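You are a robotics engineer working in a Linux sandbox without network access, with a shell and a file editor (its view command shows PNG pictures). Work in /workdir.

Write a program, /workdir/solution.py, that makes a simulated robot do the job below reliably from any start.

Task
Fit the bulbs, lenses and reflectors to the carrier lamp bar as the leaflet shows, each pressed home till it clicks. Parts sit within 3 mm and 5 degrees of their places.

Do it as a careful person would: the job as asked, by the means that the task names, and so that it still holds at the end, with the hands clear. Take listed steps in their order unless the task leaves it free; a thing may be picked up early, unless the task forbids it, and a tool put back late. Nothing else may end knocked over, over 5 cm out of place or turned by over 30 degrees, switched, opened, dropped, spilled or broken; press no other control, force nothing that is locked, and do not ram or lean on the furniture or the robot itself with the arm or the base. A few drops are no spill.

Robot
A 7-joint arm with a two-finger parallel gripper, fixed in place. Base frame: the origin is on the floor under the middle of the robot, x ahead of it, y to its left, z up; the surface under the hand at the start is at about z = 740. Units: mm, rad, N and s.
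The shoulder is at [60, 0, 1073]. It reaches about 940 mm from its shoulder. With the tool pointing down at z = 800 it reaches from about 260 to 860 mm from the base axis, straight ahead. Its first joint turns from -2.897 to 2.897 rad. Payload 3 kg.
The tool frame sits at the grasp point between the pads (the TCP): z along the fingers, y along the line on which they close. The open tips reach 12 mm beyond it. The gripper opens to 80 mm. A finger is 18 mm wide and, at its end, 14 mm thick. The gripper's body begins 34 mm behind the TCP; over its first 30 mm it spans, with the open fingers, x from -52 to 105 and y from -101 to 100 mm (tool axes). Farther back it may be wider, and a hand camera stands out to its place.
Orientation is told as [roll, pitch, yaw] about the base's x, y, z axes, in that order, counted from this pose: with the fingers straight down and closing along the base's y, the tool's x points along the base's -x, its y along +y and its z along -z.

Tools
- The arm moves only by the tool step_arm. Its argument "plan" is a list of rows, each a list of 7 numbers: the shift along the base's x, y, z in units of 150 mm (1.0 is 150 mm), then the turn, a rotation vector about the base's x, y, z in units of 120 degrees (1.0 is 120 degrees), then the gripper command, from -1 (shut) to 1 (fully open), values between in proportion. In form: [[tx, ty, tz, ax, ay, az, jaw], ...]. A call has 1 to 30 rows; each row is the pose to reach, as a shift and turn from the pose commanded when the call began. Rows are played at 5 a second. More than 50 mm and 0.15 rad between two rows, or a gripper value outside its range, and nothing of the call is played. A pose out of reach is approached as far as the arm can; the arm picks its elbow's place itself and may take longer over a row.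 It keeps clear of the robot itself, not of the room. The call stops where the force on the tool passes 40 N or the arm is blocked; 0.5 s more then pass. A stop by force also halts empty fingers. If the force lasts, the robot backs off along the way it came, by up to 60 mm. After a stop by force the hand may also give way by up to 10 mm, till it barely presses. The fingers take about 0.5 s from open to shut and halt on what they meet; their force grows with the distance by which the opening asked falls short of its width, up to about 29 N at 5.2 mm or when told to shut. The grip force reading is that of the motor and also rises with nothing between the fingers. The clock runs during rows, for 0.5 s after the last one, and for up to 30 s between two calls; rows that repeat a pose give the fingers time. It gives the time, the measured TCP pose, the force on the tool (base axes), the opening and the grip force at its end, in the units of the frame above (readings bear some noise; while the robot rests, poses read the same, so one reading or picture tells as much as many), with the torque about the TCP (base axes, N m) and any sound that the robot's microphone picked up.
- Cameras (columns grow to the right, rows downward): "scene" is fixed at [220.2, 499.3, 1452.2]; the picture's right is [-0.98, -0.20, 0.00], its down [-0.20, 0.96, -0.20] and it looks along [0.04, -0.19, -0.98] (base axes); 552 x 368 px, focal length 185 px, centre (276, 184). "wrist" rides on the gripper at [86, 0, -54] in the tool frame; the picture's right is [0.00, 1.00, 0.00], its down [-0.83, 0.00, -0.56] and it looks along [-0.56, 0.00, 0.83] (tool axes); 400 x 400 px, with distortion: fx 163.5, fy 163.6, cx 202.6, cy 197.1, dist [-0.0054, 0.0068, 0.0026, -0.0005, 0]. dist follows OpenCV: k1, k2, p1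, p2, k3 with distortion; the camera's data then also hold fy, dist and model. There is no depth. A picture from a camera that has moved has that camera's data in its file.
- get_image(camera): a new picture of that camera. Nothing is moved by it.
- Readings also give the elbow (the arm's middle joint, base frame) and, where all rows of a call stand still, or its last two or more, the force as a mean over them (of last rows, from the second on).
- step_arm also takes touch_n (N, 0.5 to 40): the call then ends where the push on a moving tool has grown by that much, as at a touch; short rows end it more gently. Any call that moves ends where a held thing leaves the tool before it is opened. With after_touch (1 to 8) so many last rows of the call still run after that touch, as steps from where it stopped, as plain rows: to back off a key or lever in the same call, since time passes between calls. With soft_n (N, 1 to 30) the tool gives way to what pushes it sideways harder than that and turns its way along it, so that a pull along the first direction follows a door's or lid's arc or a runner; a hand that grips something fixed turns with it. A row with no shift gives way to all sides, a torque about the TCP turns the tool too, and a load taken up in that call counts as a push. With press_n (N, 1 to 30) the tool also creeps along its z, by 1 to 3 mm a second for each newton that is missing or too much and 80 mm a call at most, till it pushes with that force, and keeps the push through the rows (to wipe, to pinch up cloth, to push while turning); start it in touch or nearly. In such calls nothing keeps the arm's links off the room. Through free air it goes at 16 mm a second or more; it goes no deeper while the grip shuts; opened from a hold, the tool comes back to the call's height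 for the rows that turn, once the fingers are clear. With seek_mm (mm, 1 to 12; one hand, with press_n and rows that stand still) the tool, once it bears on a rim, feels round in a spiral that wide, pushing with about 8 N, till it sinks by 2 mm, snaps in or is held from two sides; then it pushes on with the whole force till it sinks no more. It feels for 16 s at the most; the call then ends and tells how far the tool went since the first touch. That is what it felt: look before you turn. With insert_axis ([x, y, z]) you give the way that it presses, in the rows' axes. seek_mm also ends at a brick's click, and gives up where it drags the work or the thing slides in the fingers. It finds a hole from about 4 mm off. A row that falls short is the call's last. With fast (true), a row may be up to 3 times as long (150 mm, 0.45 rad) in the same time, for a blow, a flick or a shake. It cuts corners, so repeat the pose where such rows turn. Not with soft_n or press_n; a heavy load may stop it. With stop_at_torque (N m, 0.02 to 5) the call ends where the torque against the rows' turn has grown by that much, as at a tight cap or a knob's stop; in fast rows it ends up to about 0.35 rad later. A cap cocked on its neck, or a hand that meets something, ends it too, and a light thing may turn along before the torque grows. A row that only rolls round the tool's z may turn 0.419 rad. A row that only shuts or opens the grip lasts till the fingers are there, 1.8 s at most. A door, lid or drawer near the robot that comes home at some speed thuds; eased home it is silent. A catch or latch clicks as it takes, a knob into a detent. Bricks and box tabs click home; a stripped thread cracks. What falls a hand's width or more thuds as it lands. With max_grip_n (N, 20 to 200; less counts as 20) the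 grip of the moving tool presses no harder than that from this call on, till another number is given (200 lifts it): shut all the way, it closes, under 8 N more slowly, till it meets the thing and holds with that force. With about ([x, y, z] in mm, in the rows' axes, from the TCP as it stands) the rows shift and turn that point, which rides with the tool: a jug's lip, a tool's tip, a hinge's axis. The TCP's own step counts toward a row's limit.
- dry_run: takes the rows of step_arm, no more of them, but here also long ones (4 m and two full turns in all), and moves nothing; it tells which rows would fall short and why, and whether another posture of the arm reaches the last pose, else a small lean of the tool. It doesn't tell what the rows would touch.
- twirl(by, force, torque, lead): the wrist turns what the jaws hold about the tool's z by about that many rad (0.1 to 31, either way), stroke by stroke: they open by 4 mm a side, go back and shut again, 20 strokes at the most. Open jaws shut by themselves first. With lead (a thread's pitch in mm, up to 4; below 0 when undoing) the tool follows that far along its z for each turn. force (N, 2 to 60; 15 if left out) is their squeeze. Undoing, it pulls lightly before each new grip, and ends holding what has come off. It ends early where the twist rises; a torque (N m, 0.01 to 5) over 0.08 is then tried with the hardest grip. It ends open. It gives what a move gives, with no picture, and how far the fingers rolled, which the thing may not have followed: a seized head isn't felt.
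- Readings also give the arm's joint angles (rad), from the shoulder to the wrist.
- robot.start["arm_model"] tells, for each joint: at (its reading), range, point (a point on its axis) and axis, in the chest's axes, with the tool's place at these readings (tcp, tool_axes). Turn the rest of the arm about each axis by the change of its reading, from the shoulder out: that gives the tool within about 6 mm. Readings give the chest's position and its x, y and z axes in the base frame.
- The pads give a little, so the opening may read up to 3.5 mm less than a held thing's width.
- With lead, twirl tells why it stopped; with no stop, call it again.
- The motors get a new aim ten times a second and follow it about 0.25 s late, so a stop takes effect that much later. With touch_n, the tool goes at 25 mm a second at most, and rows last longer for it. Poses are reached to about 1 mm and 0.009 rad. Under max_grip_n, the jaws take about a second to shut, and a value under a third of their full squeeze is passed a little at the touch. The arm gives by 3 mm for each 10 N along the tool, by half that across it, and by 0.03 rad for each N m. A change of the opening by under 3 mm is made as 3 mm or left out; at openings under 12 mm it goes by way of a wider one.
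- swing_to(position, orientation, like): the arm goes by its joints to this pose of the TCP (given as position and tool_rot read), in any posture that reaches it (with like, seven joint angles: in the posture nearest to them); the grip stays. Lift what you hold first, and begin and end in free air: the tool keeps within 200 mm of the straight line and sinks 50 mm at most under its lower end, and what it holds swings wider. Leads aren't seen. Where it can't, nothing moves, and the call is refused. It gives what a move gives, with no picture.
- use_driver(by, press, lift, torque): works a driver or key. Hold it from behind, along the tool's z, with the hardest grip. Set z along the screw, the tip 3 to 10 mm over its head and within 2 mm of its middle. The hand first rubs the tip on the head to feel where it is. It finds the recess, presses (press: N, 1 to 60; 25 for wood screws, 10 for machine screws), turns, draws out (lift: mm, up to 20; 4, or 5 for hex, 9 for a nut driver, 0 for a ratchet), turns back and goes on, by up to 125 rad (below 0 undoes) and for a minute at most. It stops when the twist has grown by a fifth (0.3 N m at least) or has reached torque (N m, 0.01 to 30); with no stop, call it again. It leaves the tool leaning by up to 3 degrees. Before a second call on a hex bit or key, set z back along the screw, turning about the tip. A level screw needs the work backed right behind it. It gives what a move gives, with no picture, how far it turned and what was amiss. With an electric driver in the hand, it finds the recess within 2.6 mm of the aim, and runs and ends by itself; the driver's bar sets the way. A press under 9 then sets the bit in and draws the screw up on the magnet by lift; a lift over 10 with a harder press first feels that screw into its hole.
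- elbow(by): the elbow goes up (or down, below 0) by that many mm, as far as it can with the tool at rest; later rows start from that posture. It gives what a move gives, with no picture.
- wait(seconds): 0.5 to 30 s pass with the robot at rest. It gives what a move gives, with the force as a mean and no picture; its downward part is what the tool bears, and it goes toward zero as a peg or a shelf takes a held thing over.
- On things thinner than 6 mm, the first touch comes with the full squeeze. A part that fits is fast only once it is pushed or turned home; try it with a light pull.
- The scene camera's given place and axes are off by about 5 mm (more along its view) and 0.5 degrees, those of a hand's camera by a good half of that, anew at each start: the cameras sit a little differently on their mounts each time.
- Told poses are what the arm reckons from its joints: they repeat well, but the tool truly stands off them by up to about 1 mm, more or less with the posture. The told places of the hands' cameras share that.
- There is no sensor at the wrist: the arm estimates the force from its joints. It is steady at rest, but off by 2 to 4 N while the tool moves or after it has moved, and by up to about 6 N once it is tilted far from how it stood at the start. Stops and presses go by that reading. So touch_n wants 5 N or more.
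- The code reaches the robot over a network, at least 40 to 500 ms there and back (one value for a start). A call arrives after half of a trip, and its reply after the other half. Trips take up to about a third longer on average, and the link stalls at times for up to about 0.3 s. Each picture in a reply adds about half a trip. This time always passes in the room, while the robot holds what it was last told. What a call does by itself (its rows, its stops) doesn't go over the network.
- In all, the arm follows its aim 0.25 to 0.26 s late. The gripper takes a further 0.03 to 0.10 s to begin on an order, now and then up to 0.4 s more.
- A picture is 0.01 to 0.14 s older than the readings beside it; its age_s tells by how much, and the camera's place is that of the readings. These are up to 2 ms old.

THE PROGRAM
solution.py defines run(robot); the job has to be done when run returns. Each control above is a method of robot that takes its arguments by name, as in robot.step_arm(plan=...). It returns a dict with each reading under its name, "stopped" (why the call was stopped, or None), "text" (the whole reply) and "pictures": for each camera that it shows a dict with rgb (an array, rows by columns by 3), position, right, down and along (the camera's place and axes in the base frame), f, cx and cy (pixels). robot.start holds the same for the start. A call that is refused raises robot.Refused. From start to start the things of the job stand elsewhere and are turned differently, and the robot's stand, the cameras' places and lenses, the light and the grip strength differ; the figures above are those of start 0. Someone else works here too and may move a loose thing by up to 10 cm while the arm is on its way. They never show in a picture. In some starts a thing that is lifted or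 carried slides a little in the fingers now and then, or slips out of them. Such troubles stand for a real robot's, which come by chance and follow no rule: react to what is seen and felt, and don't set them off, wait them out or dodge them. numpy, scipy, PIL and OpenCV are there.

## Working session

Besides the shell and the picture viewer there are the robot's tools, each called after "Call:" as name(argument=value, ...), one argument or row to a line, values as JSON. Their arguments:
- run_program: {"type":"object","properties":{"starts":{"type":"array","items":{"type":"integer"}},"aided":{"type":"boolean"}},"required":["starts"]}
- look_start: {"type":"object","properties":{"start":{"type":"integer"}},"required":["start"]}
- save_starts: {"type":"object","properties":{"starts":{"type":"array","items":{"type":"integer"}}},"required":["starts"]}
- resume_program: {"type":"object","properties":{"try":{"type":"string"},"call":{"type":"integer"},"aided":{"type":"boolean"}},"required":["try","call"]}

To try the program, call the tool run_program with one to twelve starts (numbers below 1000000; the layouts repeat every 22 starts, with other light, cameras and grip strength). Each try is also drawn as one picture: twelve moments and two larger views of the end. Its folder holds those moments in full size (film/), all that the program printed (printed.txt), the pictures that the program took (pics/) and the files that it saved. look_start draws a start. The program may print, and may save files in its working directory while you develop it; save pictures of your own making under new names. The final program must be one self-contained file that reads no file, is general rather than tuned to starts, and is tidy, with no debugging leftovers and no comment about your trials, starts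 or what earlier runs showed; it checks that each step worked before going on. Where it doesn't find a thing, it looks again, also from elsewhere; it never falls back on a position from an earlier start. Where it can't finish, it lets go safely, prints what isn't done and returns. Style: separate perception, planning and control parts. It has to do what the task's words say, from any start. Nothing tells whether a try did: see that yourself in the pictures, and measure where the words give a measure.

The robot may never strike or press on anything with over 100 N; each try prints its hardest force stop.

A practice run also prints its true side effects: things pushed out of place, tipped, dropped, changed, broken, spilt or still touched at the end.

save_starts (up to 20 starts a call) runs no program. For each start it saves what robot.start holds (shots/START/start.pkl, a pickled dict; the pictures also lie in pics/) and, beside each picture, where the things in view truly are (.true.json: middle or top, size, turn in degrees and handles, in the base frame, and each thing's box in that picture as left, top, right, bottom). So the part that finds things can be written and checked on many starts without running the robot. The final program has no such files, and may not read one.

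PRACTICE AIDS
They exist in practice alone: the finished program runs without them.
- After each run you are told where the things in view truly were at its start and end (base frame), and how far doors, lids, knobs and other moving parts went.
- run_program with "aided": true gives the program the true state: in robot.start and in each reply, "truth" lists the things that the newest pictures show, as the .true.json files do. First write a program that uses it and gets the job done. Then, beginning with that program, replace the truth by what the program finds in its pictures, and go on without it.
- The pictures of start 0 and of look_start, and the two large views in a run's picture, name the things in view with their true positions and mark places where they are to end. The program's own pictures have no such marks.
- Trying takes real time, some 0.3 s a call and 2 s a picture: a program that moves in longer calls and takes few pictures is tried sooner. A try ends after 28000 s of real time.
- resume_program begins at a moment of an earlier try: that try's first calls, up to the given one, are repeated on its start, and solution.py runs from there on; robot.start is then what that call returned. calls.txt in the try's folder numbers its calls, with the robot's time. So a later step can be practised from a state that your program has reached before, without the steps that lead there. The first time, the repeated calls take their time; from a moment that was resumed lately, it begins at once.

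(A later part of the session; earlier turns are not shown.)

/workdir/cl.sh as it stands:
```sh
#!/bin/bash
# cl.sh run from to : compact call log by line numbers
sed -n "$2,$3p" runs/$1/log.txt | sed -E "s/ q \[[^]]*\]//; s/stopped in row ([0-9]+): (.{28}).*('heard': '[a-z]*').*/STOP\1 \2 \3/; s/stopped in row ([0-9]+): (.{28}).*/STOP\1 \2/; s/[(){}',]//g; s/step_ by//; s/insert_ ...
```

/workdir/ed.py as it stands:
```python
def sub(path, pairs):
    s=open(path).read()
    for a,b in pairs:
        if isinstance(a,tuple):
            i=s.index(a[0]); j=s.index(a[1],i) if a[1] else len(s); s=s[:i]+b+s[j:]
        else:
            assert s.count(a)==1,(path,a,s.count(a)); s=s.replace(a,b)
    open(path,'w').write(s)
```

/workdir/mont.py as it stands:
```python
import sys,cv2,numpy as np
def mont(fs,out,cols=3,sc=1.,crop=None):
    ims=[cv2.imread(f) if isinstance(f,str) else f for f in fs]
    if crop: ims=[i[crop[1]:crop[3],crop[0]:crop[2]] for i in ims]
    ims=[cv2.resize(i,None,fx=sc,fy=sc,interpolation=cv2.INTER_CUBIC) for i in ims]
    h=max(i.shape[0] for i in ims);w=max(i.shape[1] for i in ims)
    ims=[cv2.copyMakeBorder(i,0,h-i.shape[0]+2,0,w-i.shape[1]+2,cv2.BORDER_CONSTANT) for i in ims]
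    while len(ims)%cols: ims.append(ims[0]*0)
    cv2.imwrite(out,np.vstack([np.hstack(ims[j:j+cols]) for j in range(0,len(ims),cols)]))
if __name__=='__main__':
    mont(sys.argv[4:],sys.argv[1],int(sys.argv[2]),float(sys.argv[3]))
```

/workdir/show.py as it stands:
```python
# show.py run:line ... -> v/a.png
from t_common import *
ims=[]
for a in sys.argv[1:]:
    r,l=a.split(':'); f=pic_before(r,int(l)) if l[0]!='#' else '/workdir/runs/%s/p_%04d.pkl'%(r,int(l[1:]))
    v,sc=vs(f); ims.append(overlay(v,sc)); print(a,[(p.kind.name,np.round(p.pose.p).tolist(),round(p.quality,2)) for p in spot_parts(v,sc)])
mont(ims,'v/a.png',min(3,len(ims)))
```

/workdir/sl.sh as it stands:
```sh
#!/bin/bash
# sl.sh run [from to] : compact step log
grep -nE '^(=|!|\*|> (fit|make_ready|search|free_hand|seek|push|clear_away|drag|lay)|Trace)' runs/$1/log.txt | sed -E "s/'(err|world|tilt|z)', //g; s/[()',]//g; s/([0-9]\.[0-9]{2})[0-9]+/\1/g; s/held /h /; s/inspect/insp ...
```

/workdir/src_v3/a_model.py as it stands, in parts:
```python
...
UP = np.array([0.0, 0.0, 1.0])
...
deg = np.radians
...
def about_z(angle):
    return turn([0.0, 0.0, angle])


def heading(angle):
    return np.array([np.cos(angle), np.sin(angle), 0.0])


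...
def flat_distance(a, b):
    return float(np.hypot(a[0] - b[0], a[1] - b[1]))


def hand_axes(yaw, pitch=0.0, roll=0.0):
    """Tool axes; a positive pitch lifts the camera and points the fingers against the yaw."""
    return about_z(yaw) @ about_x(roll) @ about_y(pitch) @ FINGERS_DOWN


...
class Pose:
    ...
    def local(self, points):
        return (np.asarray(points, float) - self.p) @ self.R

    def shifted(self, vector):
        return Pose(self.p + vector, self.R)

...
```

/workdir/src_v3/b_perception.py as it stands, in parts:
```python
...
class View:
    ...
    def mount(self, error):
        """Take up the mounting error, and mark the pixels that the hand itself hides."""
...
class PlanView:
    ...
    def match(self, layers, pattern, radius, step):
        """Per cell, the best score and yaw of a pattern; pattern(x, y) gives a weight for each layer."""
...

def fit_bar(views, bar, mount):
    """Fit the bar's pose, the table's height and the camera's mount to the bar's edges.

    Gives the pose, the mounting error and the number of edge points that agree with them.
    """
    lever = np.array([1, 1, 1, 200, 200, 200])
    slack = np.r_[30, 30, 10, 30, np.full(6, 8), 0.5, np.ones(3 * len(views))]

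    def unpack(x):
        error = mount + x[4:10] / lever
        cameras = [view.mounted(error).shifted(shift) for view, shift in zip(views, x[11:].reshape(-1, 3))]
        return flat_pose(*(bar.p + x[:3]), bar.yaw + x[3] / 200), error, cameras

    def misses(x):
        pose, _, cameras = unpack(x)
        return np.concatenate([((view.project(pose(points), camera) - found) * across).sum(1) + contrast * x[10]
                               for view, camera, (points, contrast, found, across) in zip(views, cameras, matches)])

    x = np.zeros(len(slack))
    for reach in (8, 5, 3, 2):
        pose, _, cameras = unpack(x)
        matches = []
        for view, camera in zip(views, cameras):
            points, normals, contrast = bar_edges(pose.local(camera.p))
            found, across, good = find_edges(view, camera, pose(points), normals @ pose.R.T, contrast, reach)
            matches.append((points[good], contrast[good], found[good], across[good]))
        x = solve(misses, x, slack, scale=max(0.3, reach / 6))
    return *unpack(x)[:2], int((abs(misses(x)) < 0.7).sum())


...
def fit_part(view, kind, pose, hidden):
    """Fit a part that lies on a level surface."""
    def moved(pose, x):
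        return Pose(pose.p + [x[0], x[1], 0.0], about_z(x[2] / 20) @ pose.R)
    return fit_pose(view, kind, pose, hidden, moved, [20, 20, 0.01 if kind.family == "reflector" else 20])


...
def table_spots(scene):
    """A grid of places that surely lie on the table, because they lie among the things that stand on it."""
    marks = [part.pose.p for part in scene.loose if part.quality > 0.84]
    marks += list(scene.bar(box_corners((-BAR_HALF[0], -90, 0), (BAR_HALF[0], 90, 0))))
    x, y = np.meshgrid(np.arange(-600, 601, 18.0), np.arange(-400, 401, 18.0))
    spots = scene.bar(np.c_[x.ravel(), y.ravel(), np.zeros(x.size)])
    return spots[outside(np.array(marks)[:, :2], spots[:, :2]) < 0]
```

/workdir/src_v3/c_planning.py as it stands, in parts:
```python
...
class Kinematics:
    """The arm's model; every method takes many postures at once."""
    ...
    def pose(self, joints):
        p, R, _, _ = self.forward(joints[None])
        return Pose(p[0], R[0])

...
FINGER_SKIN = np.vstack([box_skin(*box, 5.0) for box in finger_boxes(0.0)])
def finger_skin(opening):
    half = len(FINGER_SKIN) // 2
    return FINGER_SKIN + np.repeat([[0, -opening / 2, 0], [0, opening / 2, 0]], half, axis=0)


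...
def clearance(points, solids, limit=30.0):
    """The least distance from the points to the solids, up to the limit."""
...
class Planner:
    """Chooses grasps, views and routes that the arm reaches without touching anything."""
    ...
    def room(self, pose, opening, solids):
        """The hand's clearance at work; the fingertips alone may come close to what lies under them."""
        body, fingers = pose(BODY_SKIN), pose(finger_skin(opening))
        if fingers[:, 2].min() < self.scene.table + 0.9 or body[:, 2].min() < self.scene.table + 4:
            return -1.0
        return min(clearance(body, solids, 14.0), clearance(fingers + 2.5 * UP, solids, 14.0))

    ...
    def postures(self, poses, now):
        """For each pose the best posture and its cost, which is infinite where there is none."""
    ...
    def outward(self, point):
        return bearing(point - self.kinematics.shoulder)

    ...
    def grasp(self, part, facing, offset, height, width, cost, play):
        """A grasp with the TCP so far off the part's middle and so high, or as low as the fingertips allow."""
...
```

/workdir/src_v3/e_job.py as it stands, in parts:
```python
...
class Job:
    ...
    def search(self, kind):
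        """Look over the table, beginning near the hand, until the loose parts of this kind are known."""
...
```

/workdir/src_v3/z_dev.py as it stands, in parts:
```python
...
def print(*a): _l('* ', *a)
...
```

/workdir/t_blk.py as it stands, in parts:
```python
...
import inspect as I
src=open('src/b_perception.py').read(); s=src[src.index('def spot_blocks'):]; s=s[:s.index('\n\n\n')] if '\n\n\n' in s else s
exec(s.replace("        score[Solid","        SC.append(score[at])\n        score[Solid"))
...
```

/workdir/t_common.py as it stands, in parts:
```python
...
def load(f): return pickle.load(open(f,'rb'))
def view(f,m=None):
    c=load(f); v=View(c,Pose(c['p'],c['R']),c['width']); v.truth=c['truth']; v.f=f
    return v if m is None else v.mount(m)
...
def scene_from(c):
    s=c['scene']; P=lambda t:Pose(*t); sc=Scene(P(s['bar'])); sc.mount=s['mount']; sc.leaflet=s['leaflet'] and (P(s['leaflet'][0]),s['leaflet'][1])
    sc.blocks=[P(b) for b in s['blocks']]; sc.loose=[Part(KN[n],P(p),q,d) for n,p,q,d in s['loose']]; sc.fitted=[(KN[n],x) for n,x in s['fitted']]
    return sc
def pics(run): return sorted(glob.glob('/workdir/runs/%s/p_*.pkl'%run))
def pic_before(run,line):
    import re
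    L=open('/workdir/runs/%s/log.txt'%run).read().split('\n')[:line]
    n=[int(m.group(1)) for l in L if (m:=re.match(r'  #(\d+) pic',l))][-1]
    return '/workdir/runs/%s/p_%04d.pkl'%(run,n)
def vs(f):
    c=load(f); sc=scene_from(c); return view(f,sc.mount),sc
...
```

View /workdir/v/a.png

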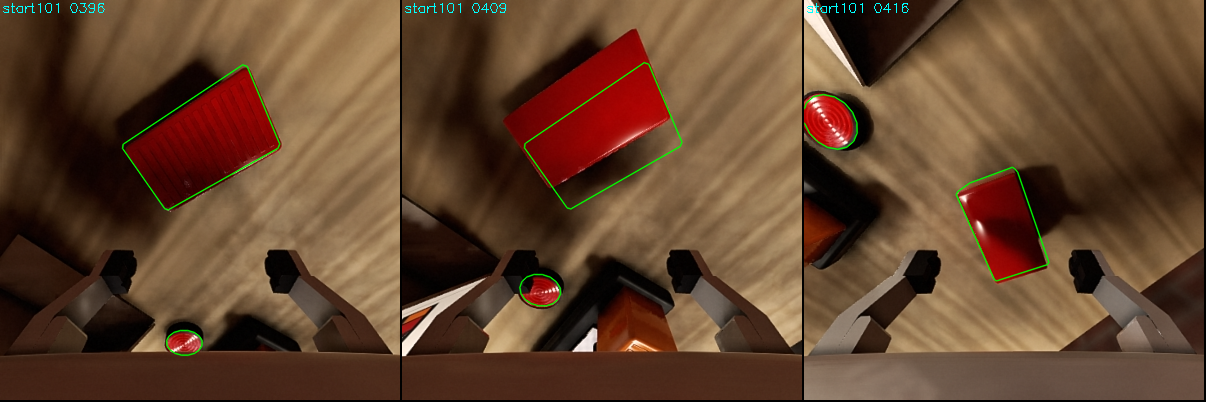

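```bash
cd /workdir && export OMP_NUM_THREADS=1 OPENBLAS_NUM_THREADS=1
cat > t_dense.py <<'EOF'
from t_common import *
run,line,name=sys.argv[1],int(sys.argv[2]),sys.argv[3]
f=pic_before(run,line); v,sc=vs(f); c=load(f)
st=load('shots/%d/start.pkl'%(int(run.split('start')[1])%22)); kin=Kinematics(st); pl=Planner(kin,sc); sc.spots=table_spots(sc)
part=min([p for p in sc.loose if p.kind.name==name],key=lambda p:flat_distance(p.pose.p,v.camera.p))
print(part.pose.p,np.degrees(part.pose.yaw),'out',np.degrees(pl.outward(part.pose.p)),'leaf',sc.leaflet[0].local(part.pose.p),np.degrees(sc.leaflet[0].yaw))
solids=sc.solids(without=(part,)); res=[]
L,W,H=part.kind.size
for sw,pitch,roll,al in itertools.product(range(0,360,10),range(-40,51,10),(0,-10,10,-20,20),(6,0)):
    a=deg(sw); span=min(L*abs(np.sin(a))+W*abs(np.cos(a)),W+abs(np.tan(a))*18) if abs(np.cos(a))>0.4 else L+3
    g=pl.grasp(part,hand_axes(part.pose.yaw+a,deg(pitch),deg(roll)),(al,0),0,W,0,span+6-W)
    g=replace(g,pose=g.pose.shifted(max(0,sc.table+1.5-g.pose(finger_skin(g.opening))[:,2].min())*UP))
    r=pl.room(g.pose,g.opening,solids)
    if r>1: res.append((sw,pitch,roll,al,r,g))
J,C=pl.postures([r[-1].pose for r in res],np.array(c['joints']))
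ok=[(r[:4],round(r[4],1),round(k,1)) for r,k in zip(res,C) if np.isfinite(k)]
print(len(res),len(ok)); print(sorted(ok,key=lambda t:-t[1])[:40])
EOF
python t_dense.py 020_start100 466 "large bulb" | sed 's/np.float64//g'; grep "> take ('large" runs/017_start56/log.txt | cut -c1-170
```

```text
[790.00460386 451.58002846 748.89279887] 165.584457927267 out 31.73384917482942 leaf [248.99793901  31.49836455   9.5       ] -43.597041425189715
190 11
[((300, -30, -20, 0), 6.7, (1.3)), ((120, 30, 20, 0), 6.3, (2.0)), ((130, 20, 20, 6), 4.4, (2.3)), ((300, -20, -20, 0), 4.0, (1.1)), ((290, -30, -20, 0), 3.6, (0.8)), ((290, -20, -20, 0), 2.6, (0.8)), ((300, -20, -20, 6), 2.0, (0.8)), ((120, 30, 20, 6), 1.5, (1.6)), ((300, -30, -20, 6), 1.5, (0.9)), ((310, -20, -20, 6), 1.5, (1.5)), ((280, -30, -20, 0), 1.2, (0.7))]
> take ('large bulb', [789.7, 449.7, 749.6], 146, 'q0.89') ('cost 11.4', [786.9, 445.5, 756.0], 'z', [0.12, 0.73, -0.67], 45)
> take ('large bulb', [547.0, 134.1, 749.6], 119, 'q0.94') ('cost 1.1', [544.1, 139.3, 756.0], 'z', [0.25, -0.44, -0.87], 33.0)
> take ('large bulb', [546.2, 133.4, 749.6], -136, 'q0.95') ('cost 0.0', [540.4, 127.8, 756.1], 'z', [0.51, 0.49, -0.71], 37)
> take ('large bulb', [616.4, 69.5, 749.6], 23, 'q0.94') ('cost 0.3', [621.9, 71.9, 753.1], 'z', [0.0, 0.0, -1.0], 33.0)
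> take ('large bulb', [622.9, 82.7, 749.6], -112, 'q0.95') ('cost 0.0', [620.0, 75.2, 756.1], 'z', [0.26, 0.66, -0.71], 37)
```

```bash
cd /workdir && export OMP_NUM_THREADS=1 OPENBLAS_NUM_THREADS=1 && cat > t_dense2.py <<'EOF'
exec(open('t_dense.py').read().split('solids=sc')[0])
solids=sc.solids(without=(part,)); rng=np.random.default_rng(0); now=np.array(c['joints'])
pts=part.pose(np.vstack([part.kind.shell,*part.kind.cap])); L,W,H=part.kind.size
def report(res,tag):
    res=sorted(res,key=lambda r:-r[1])[:1500]
    J,C=pl.postures([r[-1] for r in res],now)
    ok=[(np.round(r[0]).astype(int).tolist(),round(r[1],1),round(float(k),1)) for r,k in zip(res,C) if np.isfinite(k)]
    print(tag,len(res),len(ok),ok[:12])
res=[]
for _ in range(20000):
    yaw,pitch,roll,side=rng.uniform(0,360),rng.uniform(-40,50),rng.uniform(-12,12),rng.uniform(-5,5)
    R=hand_axes(deg(yaw),deg(pitch),deg(roll)); y=(pts-part.pose.p)@R[:,1]; op=np.ptp(y)+6
    p=part.pose([3,0,0]); p=p+R[:,1]*((y.max()+y.min())/2-(p-part.pose.p)@R[:,1])+side*heading(deg(yaw))
    p[2]=sc.table+1.5-(finger_skin(op)@R[2]).min(); P=Pose(p,R); r=pl.room(P,op,solids)
    if r>0: res.append(((yaw,pitch,roll,side,op),r,P))
report(res,'grasp')
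res=[]
for _ in range(20000):
    d,yaw,lean,spin=rng.uniform(0,360),rng.uniform(-90,90),rng.uniform(0,50),rng.uniform(0,360)
    R=hand_axes(pl.outward(part.pose.p)+deg(yaw),-deg(lean))@about_z(deg(spin)); k=FINGER_SKIN@R.T; k0=k[:,2].min(); low=k[k[:,2]<k0+H]; w=heading(deg(d))
    tip=k[k[:,2]<k0+H/2]; mid=(tip.max(0)+tip.min(0))/2
    p=part.pose.p-mid; p=p+w*(((pts-p)@w).min()-(low@w).max()-3); p[2]=sc.table+2-k0; P=Pose(p,R)
    r=min(pl.room(P.shifted(t*w),0.0,solids) for t in (0,50))
    if r>0 and clearance(pts+45*w,solids)>28: res.append(((d,yaw,lean,spin),r,P))
report(res,'push')
EOF
time python t_dense2.py 020_start100 466 "large bulb"
```

```text
[790.00460386 451.58002846 748.89279887] 165.584457927267 out 31.73384917482942 leaf [248.99793901  31.49836455   9.5       ] -43.597041425189715
grasp 1168 29 [([91, -27, -11, -4, 44], 4.8, 2.0), ([91, -22, -12, -4, 44], 4.5, 2.7), ([272, 44, 10, 4, 44], 3.2, 2.6), ([271, 46, 9, 4, 44], 3.0, 2.5), ([90, -31, -10, -2, 44], 2.7, 2.1), ([87, -28, -7, -4, 44], 2.6, 2.7), ([274, 42, 12, 1, 43], 2.5, 2.9), ([269, 46, 6, 5, 44], 2.4, 3.4), ([272, 43, 11, 2, 44], 2.2, 2.6), ([270, 49, 8, 4, 44], 2.0, 2.9), ([91, -32, -11, -1, 44], 1.9, 2.1), ([263, 38, 8, 5, 44], 1.6, 1.7)]
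push 47 22 [([26, 67, 47, 191], 9.6, 1.8), ([18, 71, 42, 195], 7.3, 2.2), ([23, 54, 40, 194], 6.9, 1.6), ([17, 64, 28, 9], 6.8, 1.0), ([25, 50, 30, 347], 5.6, 0.7), ([31, 70, 46, 177], 5.2, 2.8), ([18, 53, 44, 198], 5.0, 1.6), ([14, 41, 45, 172], 4.0, 1.4), ([19, 59, 23, 328], 3.8, 0.7), ([14, 56, 30, 334], 3.2, 0.7), ([32, 54, 25, 11], 2.9, 0.8), ([11, 66, 32, 348], 2.8, 0.8)]
real	0m39.306s
user	0m33.292s
sys	0m0.117s
```

```bash
cd /workdir && export OMP_NUM_THREADS=1 OPENBLAS_NUM_THREADS=1
./cl.sh 020_start108 192 290 | grep -v "pic$\|> travel\|swing\|TROUBLE in m\|> search\|> check\|= bar" | cut -c1-135 | grep -v "0.0 0.0 0.0.*w 80\|0.0 0.0 0.0.*w 79"| head -48; ./sl.sh 020_start103 | sed -n 5,22p | cut -c1-100; python show.py 020_start108:214 020_start103:88 020_start103:113 >/dev/null
```

```text
> fit small bulb -1
> inspect small bulb [96.1 435.0 745.0] -165 q0.90
= inspect True small bulb [95.7 435.4 745.0] q0.94 None
> make_ready small bulb [95.7 435.4 745.0] -167 q0.94 -1
> move_part small bulb [95.7 435.4 745.0] -167 q0.94
> take small bulb [95.7 435.4 745.0] -167 q0.94 cost 2.5 [89.9 434.0 751.0] z [0.0 0.0 -1.0] 42.0
  #136 268s  [0.0 0.0 0.0]  p [89.8 434.1 818.6] F [0.1 -0.1 2.9] w 41.9  
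  #139 273s  [0.1 -0.1 -63.6] touch_n: 7.0 p [89.6 433.9 754.9] F [0.2 -0.4 1.8] w 41.9  
> feel_down [89.9 434.0 749.5] 4.0
  #140 274s  [0.3 0.1 -9.4] touch_n: 5.0 p [89.7 434.0 753.8] F [0.6 0.2 2.7] w 41.9 STOP3 the force on the tool change
  #141 276s  [0.2 -0.0 -8.3] touch_n: 5.0 p [89.7 433.9 753.8] F [-0.8 0.4 1.8] w 41.9 STOP3 the force on the tool change
= felt 4.3
  #142 277s  [0.0 0.0 0.0]  p [89.6 433.9 753.8] F [1.1 -0.2 1.9] w 19.8  
! TROUBLE in take the small bulb is not between the fingers call 142
*  left small bulb: the small bulb is not between the fingers
> free_hand
  #143 278s  [0.0 0.0 0.0]  p [89.6 433.9 753.9] F [1.2 -0.2 1.9] w 29.7  
  #144 280s  [0.0 0.0 65.6]  p [90.2 433.1 819.6] F [-0.2 0.1 0.2] w 29.7  
> inspect small bulb [95.7 435.4 745.0] -167 q0.94
= inspect True small bulb [91.7 441.6 745.0] q0.94 None
> make_ready small bulb [91.7 441.6 745.0] -163 q0.94 -1
> move_part small bulb [91.7 441.6 745.0] -163 q0.94
> take small bulb [91.7 441.6 745.0] -163 q0.94 cost 2.9 [86.0 439.8 752.4] z [0.09 0.15 -0.98] 42.0
  #154 300s  [0.0 0.0 0.0]  p [85.8 439.6 820.5] F [0.1 0.1 0.5] w 41.6  
  #157 305s  [0.2 0.2 -64.1] touch_n: 7.0 p [86.0 440.1 756.7] F [-0.2 -2.1 3.0] w 41.6  
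> feel_down [86.0 439.8 750.9] 4.0
  #158 306s  [-0.0 -0.3 -9.8] touch_n: 5.0 p [85.7 440.1 754.6] F [1.3 -1.2 3.9] w 41.2 STOP4 the force on the tool change
  #159 308s  [0.3 -0.3 -7.7] touch_n: 5.0 p [85.6 440.1 754.7] F [1.0 -1.7 4.4] w 41.6 STOP3 the force on the tool change
= felt 3.8
  #160 309s  [0.4 -0.3 0.7]  p [86.5 439.6 754.9] F [0.1 -0.4 3.4] w 41.6  
  #161 310s  [-0.5 0.2 0.5]  p [86.5 439.5 755.8] F [0.5 0.1 3.2] w 41.6  
  #162 312s  [0.0 0.0 0.0]  p [86.5 439.5 755.8] F [0.4 0.1 3.2] w 0.0  
! TROUBLE in take the small bulb is not between the fingers call 162
*  left small bulb: the small bulb is not between the fingers
> free_hand
  #163 313s  [0.0 0.0 0.0]  p [86.5 439.5 755.8] F [0.5 0.0 3.2] w 9.9  
  #164 315s  [0.0 0.0 65.1]  p [85.9 440.0 821.0] F [0.4 -0.3 1.0] w 9.9  
> inspect small bulb [142.3 411.4 745.0] 148 q0.78
= inspect True small bulb [144.6 411.0 745.0] q0.92 None
> take small bulb [144.6 411.0 745.0] 148 q0.92 cost 1.4 [135.5 416.6 754.0] z [0.6 -0.37 -0.71] 32
  #174 332s  [0.0 0.0 0.0]  p [135.4 416.4 821.9] F [0.6 1.0 0.1] w 32.3  
  #177 337s  [0.1 0.2 -63.9] touch_n: 7.0 p [135.5 416.6 757.7] F [1.1 0.0 3.2] w 32.3  
> feel_down [135.5 416.6 752.5] 4.0
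  #178 339s  [-0.0 0.0 -9.2] touch_n: 5.0 p [135.4 416.7 755.5] F [0.8 1.5 2.9] w 32.3 STOP4 the force on the tool change
  #179 340s  [0.1 -0.1 -7.0] touch_n: 5.0 p [135.3 416.8 755.5] F [0.5 0.9 3.0] w 32.3 STOP3 the force on the tool change
= felt 3.0
  #180 342s  [0.2 -0.2 1.5]  p [135.4 416.6 756.3] F [0.9 -0.2 1.0] w 32.3  
  #181 343s  [0.1 0.0 0.7]  p [135.3 416.5 757.5] F [0.7 -0.4 0.0] w 32.3  
41:> search amberB
46:= insp True amberB [169.9 488.2 749.2] q0.88 None
47:> make_ready amberB [169.9 488.2 749.2] 107 q0.88 -1
58:= felt 1.3
62:> lay cost 1.3 [154.7 704.7 754.1] [-0.17 0.02 -0.98] 31
69:= felt 0.9
72:> search amberB
78:= insp True amberB [160.9 705.7 749.2] q0.77 None
79:> make_ready amberB [160.9 705.7 749.2] -165 q0.77 -1
86:!  take the amberB is not where it was call 60
87:!  move_part the amberB is not where it was call 60
88:!  make_ready the amberB is not where it was call 60
89:*  left amberB: the amber bulb is not where it was
90:> free_hand
97:= bar [447.7 447.6] -45.01 [] 12
98:> search amberB
103:= insp True amberB [161.8 705.7 749.2] q0.82 None
104:> make_ready amberB [161.8 705.7 749.2] -176 q0.82 -1
```

View /workdir/v/a.png

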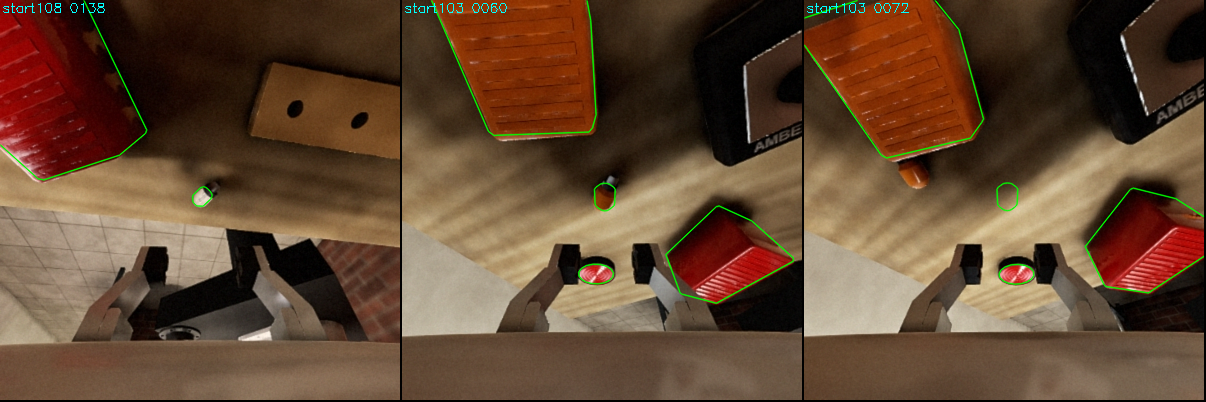

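```bash
cd /workdir && export OMP_NUM_THREADS=1 OPENBLAS_NUM_THREADS=1 && cat > t_h.py <<'EOF'
import re,glob,numpy as np,sys
for d in sorted(glob.glob('runs/01[678]*')+glob.glob('runs/020*')):
    L=open(d+'/log.txt').read().split('\n')
    s=[l for l in L if l.startswith('= survey')][0]; z=eval(re.search(r'bar (\[.*?\])',s).group(1))[2]; m=eval(re.search(r'mount (\[.*?\])',s).group(1))
    felt=[];mode=None
    for l in L:
        if l.startswith('> take'): mode='t'
        elif l.startswith(('> lay','> insert','> drag')): mode=None
        elif l.startswith('= felt') and mode: felt.append(float(l.split()[2]))
    print(d[5:].replace('start',''),'z%.1f'%(z-740),'felt %.1f±%.1f'%(np.median(felt)+z-740,np.std(felt)),'seeks',sum(l.startswith('> seek') for l in L),end=' | ')
EOF
python t_h.py
```

```text
016_51 z-0.4 felt 0.5±0.2 seeks 7 | 016_54 z-0.2 felt 0.7±0.2 seeks 2 | 017_55 z0.7 felt 0.5±0.1 seeks 0 | 017_56 z0.1 felt 0.8±0.2 seeks 1 | 017_58 z0.0 felt 0.8±0.4 seeks 4 | 017_59 z0.2 felt 0.7±0.1 seeks 0 | 017_60 z-0.5 felt 0.2±0.2 seeks 0 | 017_61 z-0.6 felt 0.7±0.2 seeks 0 | 017_62 z0.1 felt 1.1±0.2 seeks 1 | 017_63 z0.1 felt 1.0±0.2 seeks 0 | 017_64 z-0.4 felt 0.8±0.2 seeks 1 | 017_65 z-0.4 felt 0.7±0.3 seeks 0 | 018_57 z-0.1 felt 0.6±0.3 seeks 1 | 018_66 z-0.2 felt 1.1±0.2 seeks 0 | 018_67 z-0.2 felt 0.8±0.2 seeks 5 | 018_68 z-0.6 felt 0.3±0.2 seeks 0 | 018_69 z-0.2 felt 0.6±0.1 seeks 0 | 018_70 z0.6 felt 1.4±0.3 seeks 0 | 018_71 z-0.6 felt 0.5±0.1 seeks 0 | 018_72 z-0.6 felt -0.1±0.2 seeks 1 | 018_74 z0.6 felt 0.5±0.1 seeks 0 | 018_75 z0.3 felt 1.0±0.1 seeks 0 | 018_79 z-0.1 felt 0.8±0.2 seeks 4 | 018_83 z-0.4 felt 0.8±0.2 seeks 0 | 020_100 z-0.6 felt 0.2±0.2 seeks 0 | 020_101 z0.0 felt 0.8±0.3 seeks 0 | 020_102 z-0.3 felt 0.4±0.2 seeks 0 | 020_103 z-0.3 felt 0.8±0.3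 seeks 0 | 020_104 z0.0 felt 0.7±0.2 seeks 0 | 020_105 z-0.2 felt 0.4±0.3 seeks 0 | 020_106 z0.0 felt 0.5±0.2 seeks 0 | 020_107 z0.0 felt 0.9±0.2 seeks 0 | 020_108 z-2.0 felt 2.1±0.5 seeks 7 | 020_109 z0.4 felt 0.9±0.2 seeks 0 | 020_110 z0.0 felt 0.8±0.2 seeks 0 | 020_111 z-0.9 felt 0.2±0.3 seeks 0 | 
```

```bash
cd /workdir && export OMP_NUM_THREADS=1 OPENBLAS_NUM_THREADS=1 && grep -h "= survey" runs/020_start108/log.txt | cut -c1-130; grep "= insert\|= felt" runs/020_start108/log.txt | cut -c3-70 | tr '\n' ';' | sed 's/felt //g; s/insert //g'; echo; cat > t_fit.py <<'EOF'
from t_common import *
import re
def survey_views(run):
    L=open('runs/%s/log.txt'%run).read().split('\n'); k=[i for i,l in enumerate(L) if l.startswith('> check_bar')][0]
    ns=[int(m.group(1)) for l in L[:k] if (m:=re.match(r'  #(\d+) pic',l))]
    fs=['runs/%s/p_%04d.pkl'%(run,n) for n in ns]; last=pics(run)[len(fs)]
    return [view(f) for f in fs],scene_from(load(last)),scene_from(load(fs[-1]))
if __name__=='__main__':
  for run in sys.argv[1:]:
    V,sc,sc0=survey_views(run); bar,m=sc0.bar,sc0.mount; print(run,len(V),np.round(bar.p,1),np.round(m[:3],1),np.round(np.degrees(m[3:]),2))
    for it in range(3):
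        bar,m,n=fit_bar(V,bar,m); print('   ',np.round(bar.p,1),round(np.degrees(bar.yaw),2),np.round(m[:3],1),np.round(np.degrees(m[3:]),2),n)
EOF
python t_fit.py 020_start108 020_start111 018_start67
```

```text
= survey bar [374.5, 473.4, 738.0] -45.4 mount [0.8, -1.1, 0.5] leaflet [464.0, 608.0, 738.0] 213 blocks 2 [('reflector', 0.92), (
4.0;2.5;4.5;4.5;amber bulb off [-0.2, 2.2, 3.4];-0.1;4.4;5.3;large bulb off [-0.2, 1.4, 4.0];4.3;3.8;3.0;11.7;small bulb off [1.4, 1.3, 4.5];2.8;4.8;4.1;4.4;amber bulb off [-1.8, -1.4, 3.0];4.0;2.6;4.1;7.0;large bulb off [0.3, -2.3, -0.3];4.2;2.7;4.2;6.7;small bulb off [0.6, -2.8, -0.9];1.3;amber lens off [0.1, 0.4, 0.1];1.7;red lens off [0.1, 0.3, 0.5];4.7;2.7;reflector off [-0.0, -0.6, 1.3];1.3;amber lens off [-0.0, 1.4, -0.0];1.2;red lens off [-0.7, 0.9, -0.3];4.1;4.6;reflector off [-1.0, 1.7, 3.2];
020_start108 9 [374.1 471.5 739.1] [ 0.  -1.5 -1.5] [-0.    0.21 -0.4 ]
    [374.5 473.4 738. ] -45.42 [ 0.8 -1.1  0.5] [-0.03  0.21 -0.44] 1931
    [374.5 473.4 737.9] -45.42 [ 0.9 -1.1  0.5] [-0.03  0.21 -0.44] 1931
    [374.5 473.4 737.9] -45.42 [ 0.9 -1.1  0.5] [-0.03  0.21 -0.44] 1931
020_start111 9 [397.8 496.5 735.9] [ 0.1 -3.4 -5. ] [-0.42 -0.14 -0.11]
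    [397.4 495.6 739.1] 136.42 [-0.7 -1.6 -8. ] [-0.23 -0.09 -0.16] 1825
    [397.4 495.6 739.2] 136.42 [-0.7 -1.5 -8.1] [-0.23 -0.09 -0.16] 1825
    [397.4 495.6 739.2] 136.42 [-0.7 -1.5 -8.2] [-0.23 -0.09 -0.16] 1825
018_start67 9 [396.8 497.4 740. ] [ 0.2 -0.8 -0.5] [-0.28 -0.22 -0.31]
    [397.6 496.  739.8] 136.38 [-1.6 -0.6 -0.5] [-0.13 -0.25 -0.23] 1802
    [397.6 496.  739.8] 136.38 [-1.6 -0.6 -0.5] [-0.13 -0.25 -0.23] 1802
    [397.6 496.  739.8] 136.38 [-1.6 -0.6 -0.5] [-0.13 -0.25 -0.23] 1802
```

```bash
cd /workdir && export OMP_NUM_THREADS=1 OPENBLAS_NUM_THREADS=1 && python - <<'EOF'
from ed import sub
sub('src/b_perception.py',[
('''def fit_bar(views, bar, mount):
    """Fit the bar's pose, the table's height and the camera's mount to the bar's edges.
''','''def fit_bar(views, bar, mount, height_slack=10.0):
    """Fit the bar's pose, the table's height and the camera's mount to the bar's edges.
'''),
('slack = np.r_[30, 30, 10, 30,','slack = np.r_[30, 30, height_slack, 30,'),
])
EOF
cat > t_fit2.py <<'EOF'
from t_fit import *
def truth_of(run):
    s=int(run.split('start')[1])%22; T={}
    for k in (s,s+22):
        for f in glob.glob('shots/%d/pics/*.true.json'%k):
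            for t in json.load(open(f))['things']: T[(t['name'],round(t['centre'][0]/20),round(t['centre'][1]/20))]=t
    return list(T.values())
E=[]
for run in sys.argv[1:]:
    run=run.rstrip('/').split('/')[-1]
    V,sc,sc0=survey_views(run); T=truth_of(run); tb=[t for t in T if 'carrier' in t['name']][0]
    L=open('runs/%s/log.txt'%run).read().split('\n'); felt=[];mode=None
    for l in L:
        if l.startswith('> take'): mode='t'
        elif l.startswith(('> lay','> insert','> drag')): mode=None
        elif l.startswith('= felt') and mode: felt.append(float(l.split()[2]))
    z=sc.table+np.median(felt)-0.8
    b2,m2,n=fit_bar(V,Pose(np.array([*sc.bar.p[:2],z]),sc.bar.R),sc.mount,0.02); out=[]
    ins=[pic_before(run,i+1) for i,l in enumerate(L) if l.startswith('= inspect True')][:10]
    for b,m in ((sc.bar,sc.mount),(b2,m2)):
        errs=[]
        for f in ins:
            v,s=vs(f); v.mount(m); p=min(s.loose,key=lambda p:flat_distance(p.pose.p,v.camera.p))
            q=fit_part(v,p.kind,Pose(np.array([*p.pose.p[:2],b.p[2]+p.kind.size[2]/2]),p.pose.R),~v.free)
            e=min(flat_distance(t['centre'],q.pose.p) for t in T)
            if e<4: errs.append(e)
        out+=[flat_distance(b.p,tb['centre']),np.mean(errs)]
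    E.append(out)
    if abs(z-sc.table)>0.6: print(run,'dz %.1f'%(z-sc.table),np.round(out,1),n,np.round(m2[:3],1))
print(np.round(np.mean(E,0),2))
EOF
python t_fit2.py runs/020* runs/018*
```

```text
020_start108 dz 3.3 [0.8 1.2 0.8 1.4] 1927 [ 0.9  0.6 -2.2]
018_start74 dz -0.9 [0.9 1.1 0.9 1. ] 1907 [-1.6  1.3  0.8]
[0.67 0.84 0.67 0.85]
```

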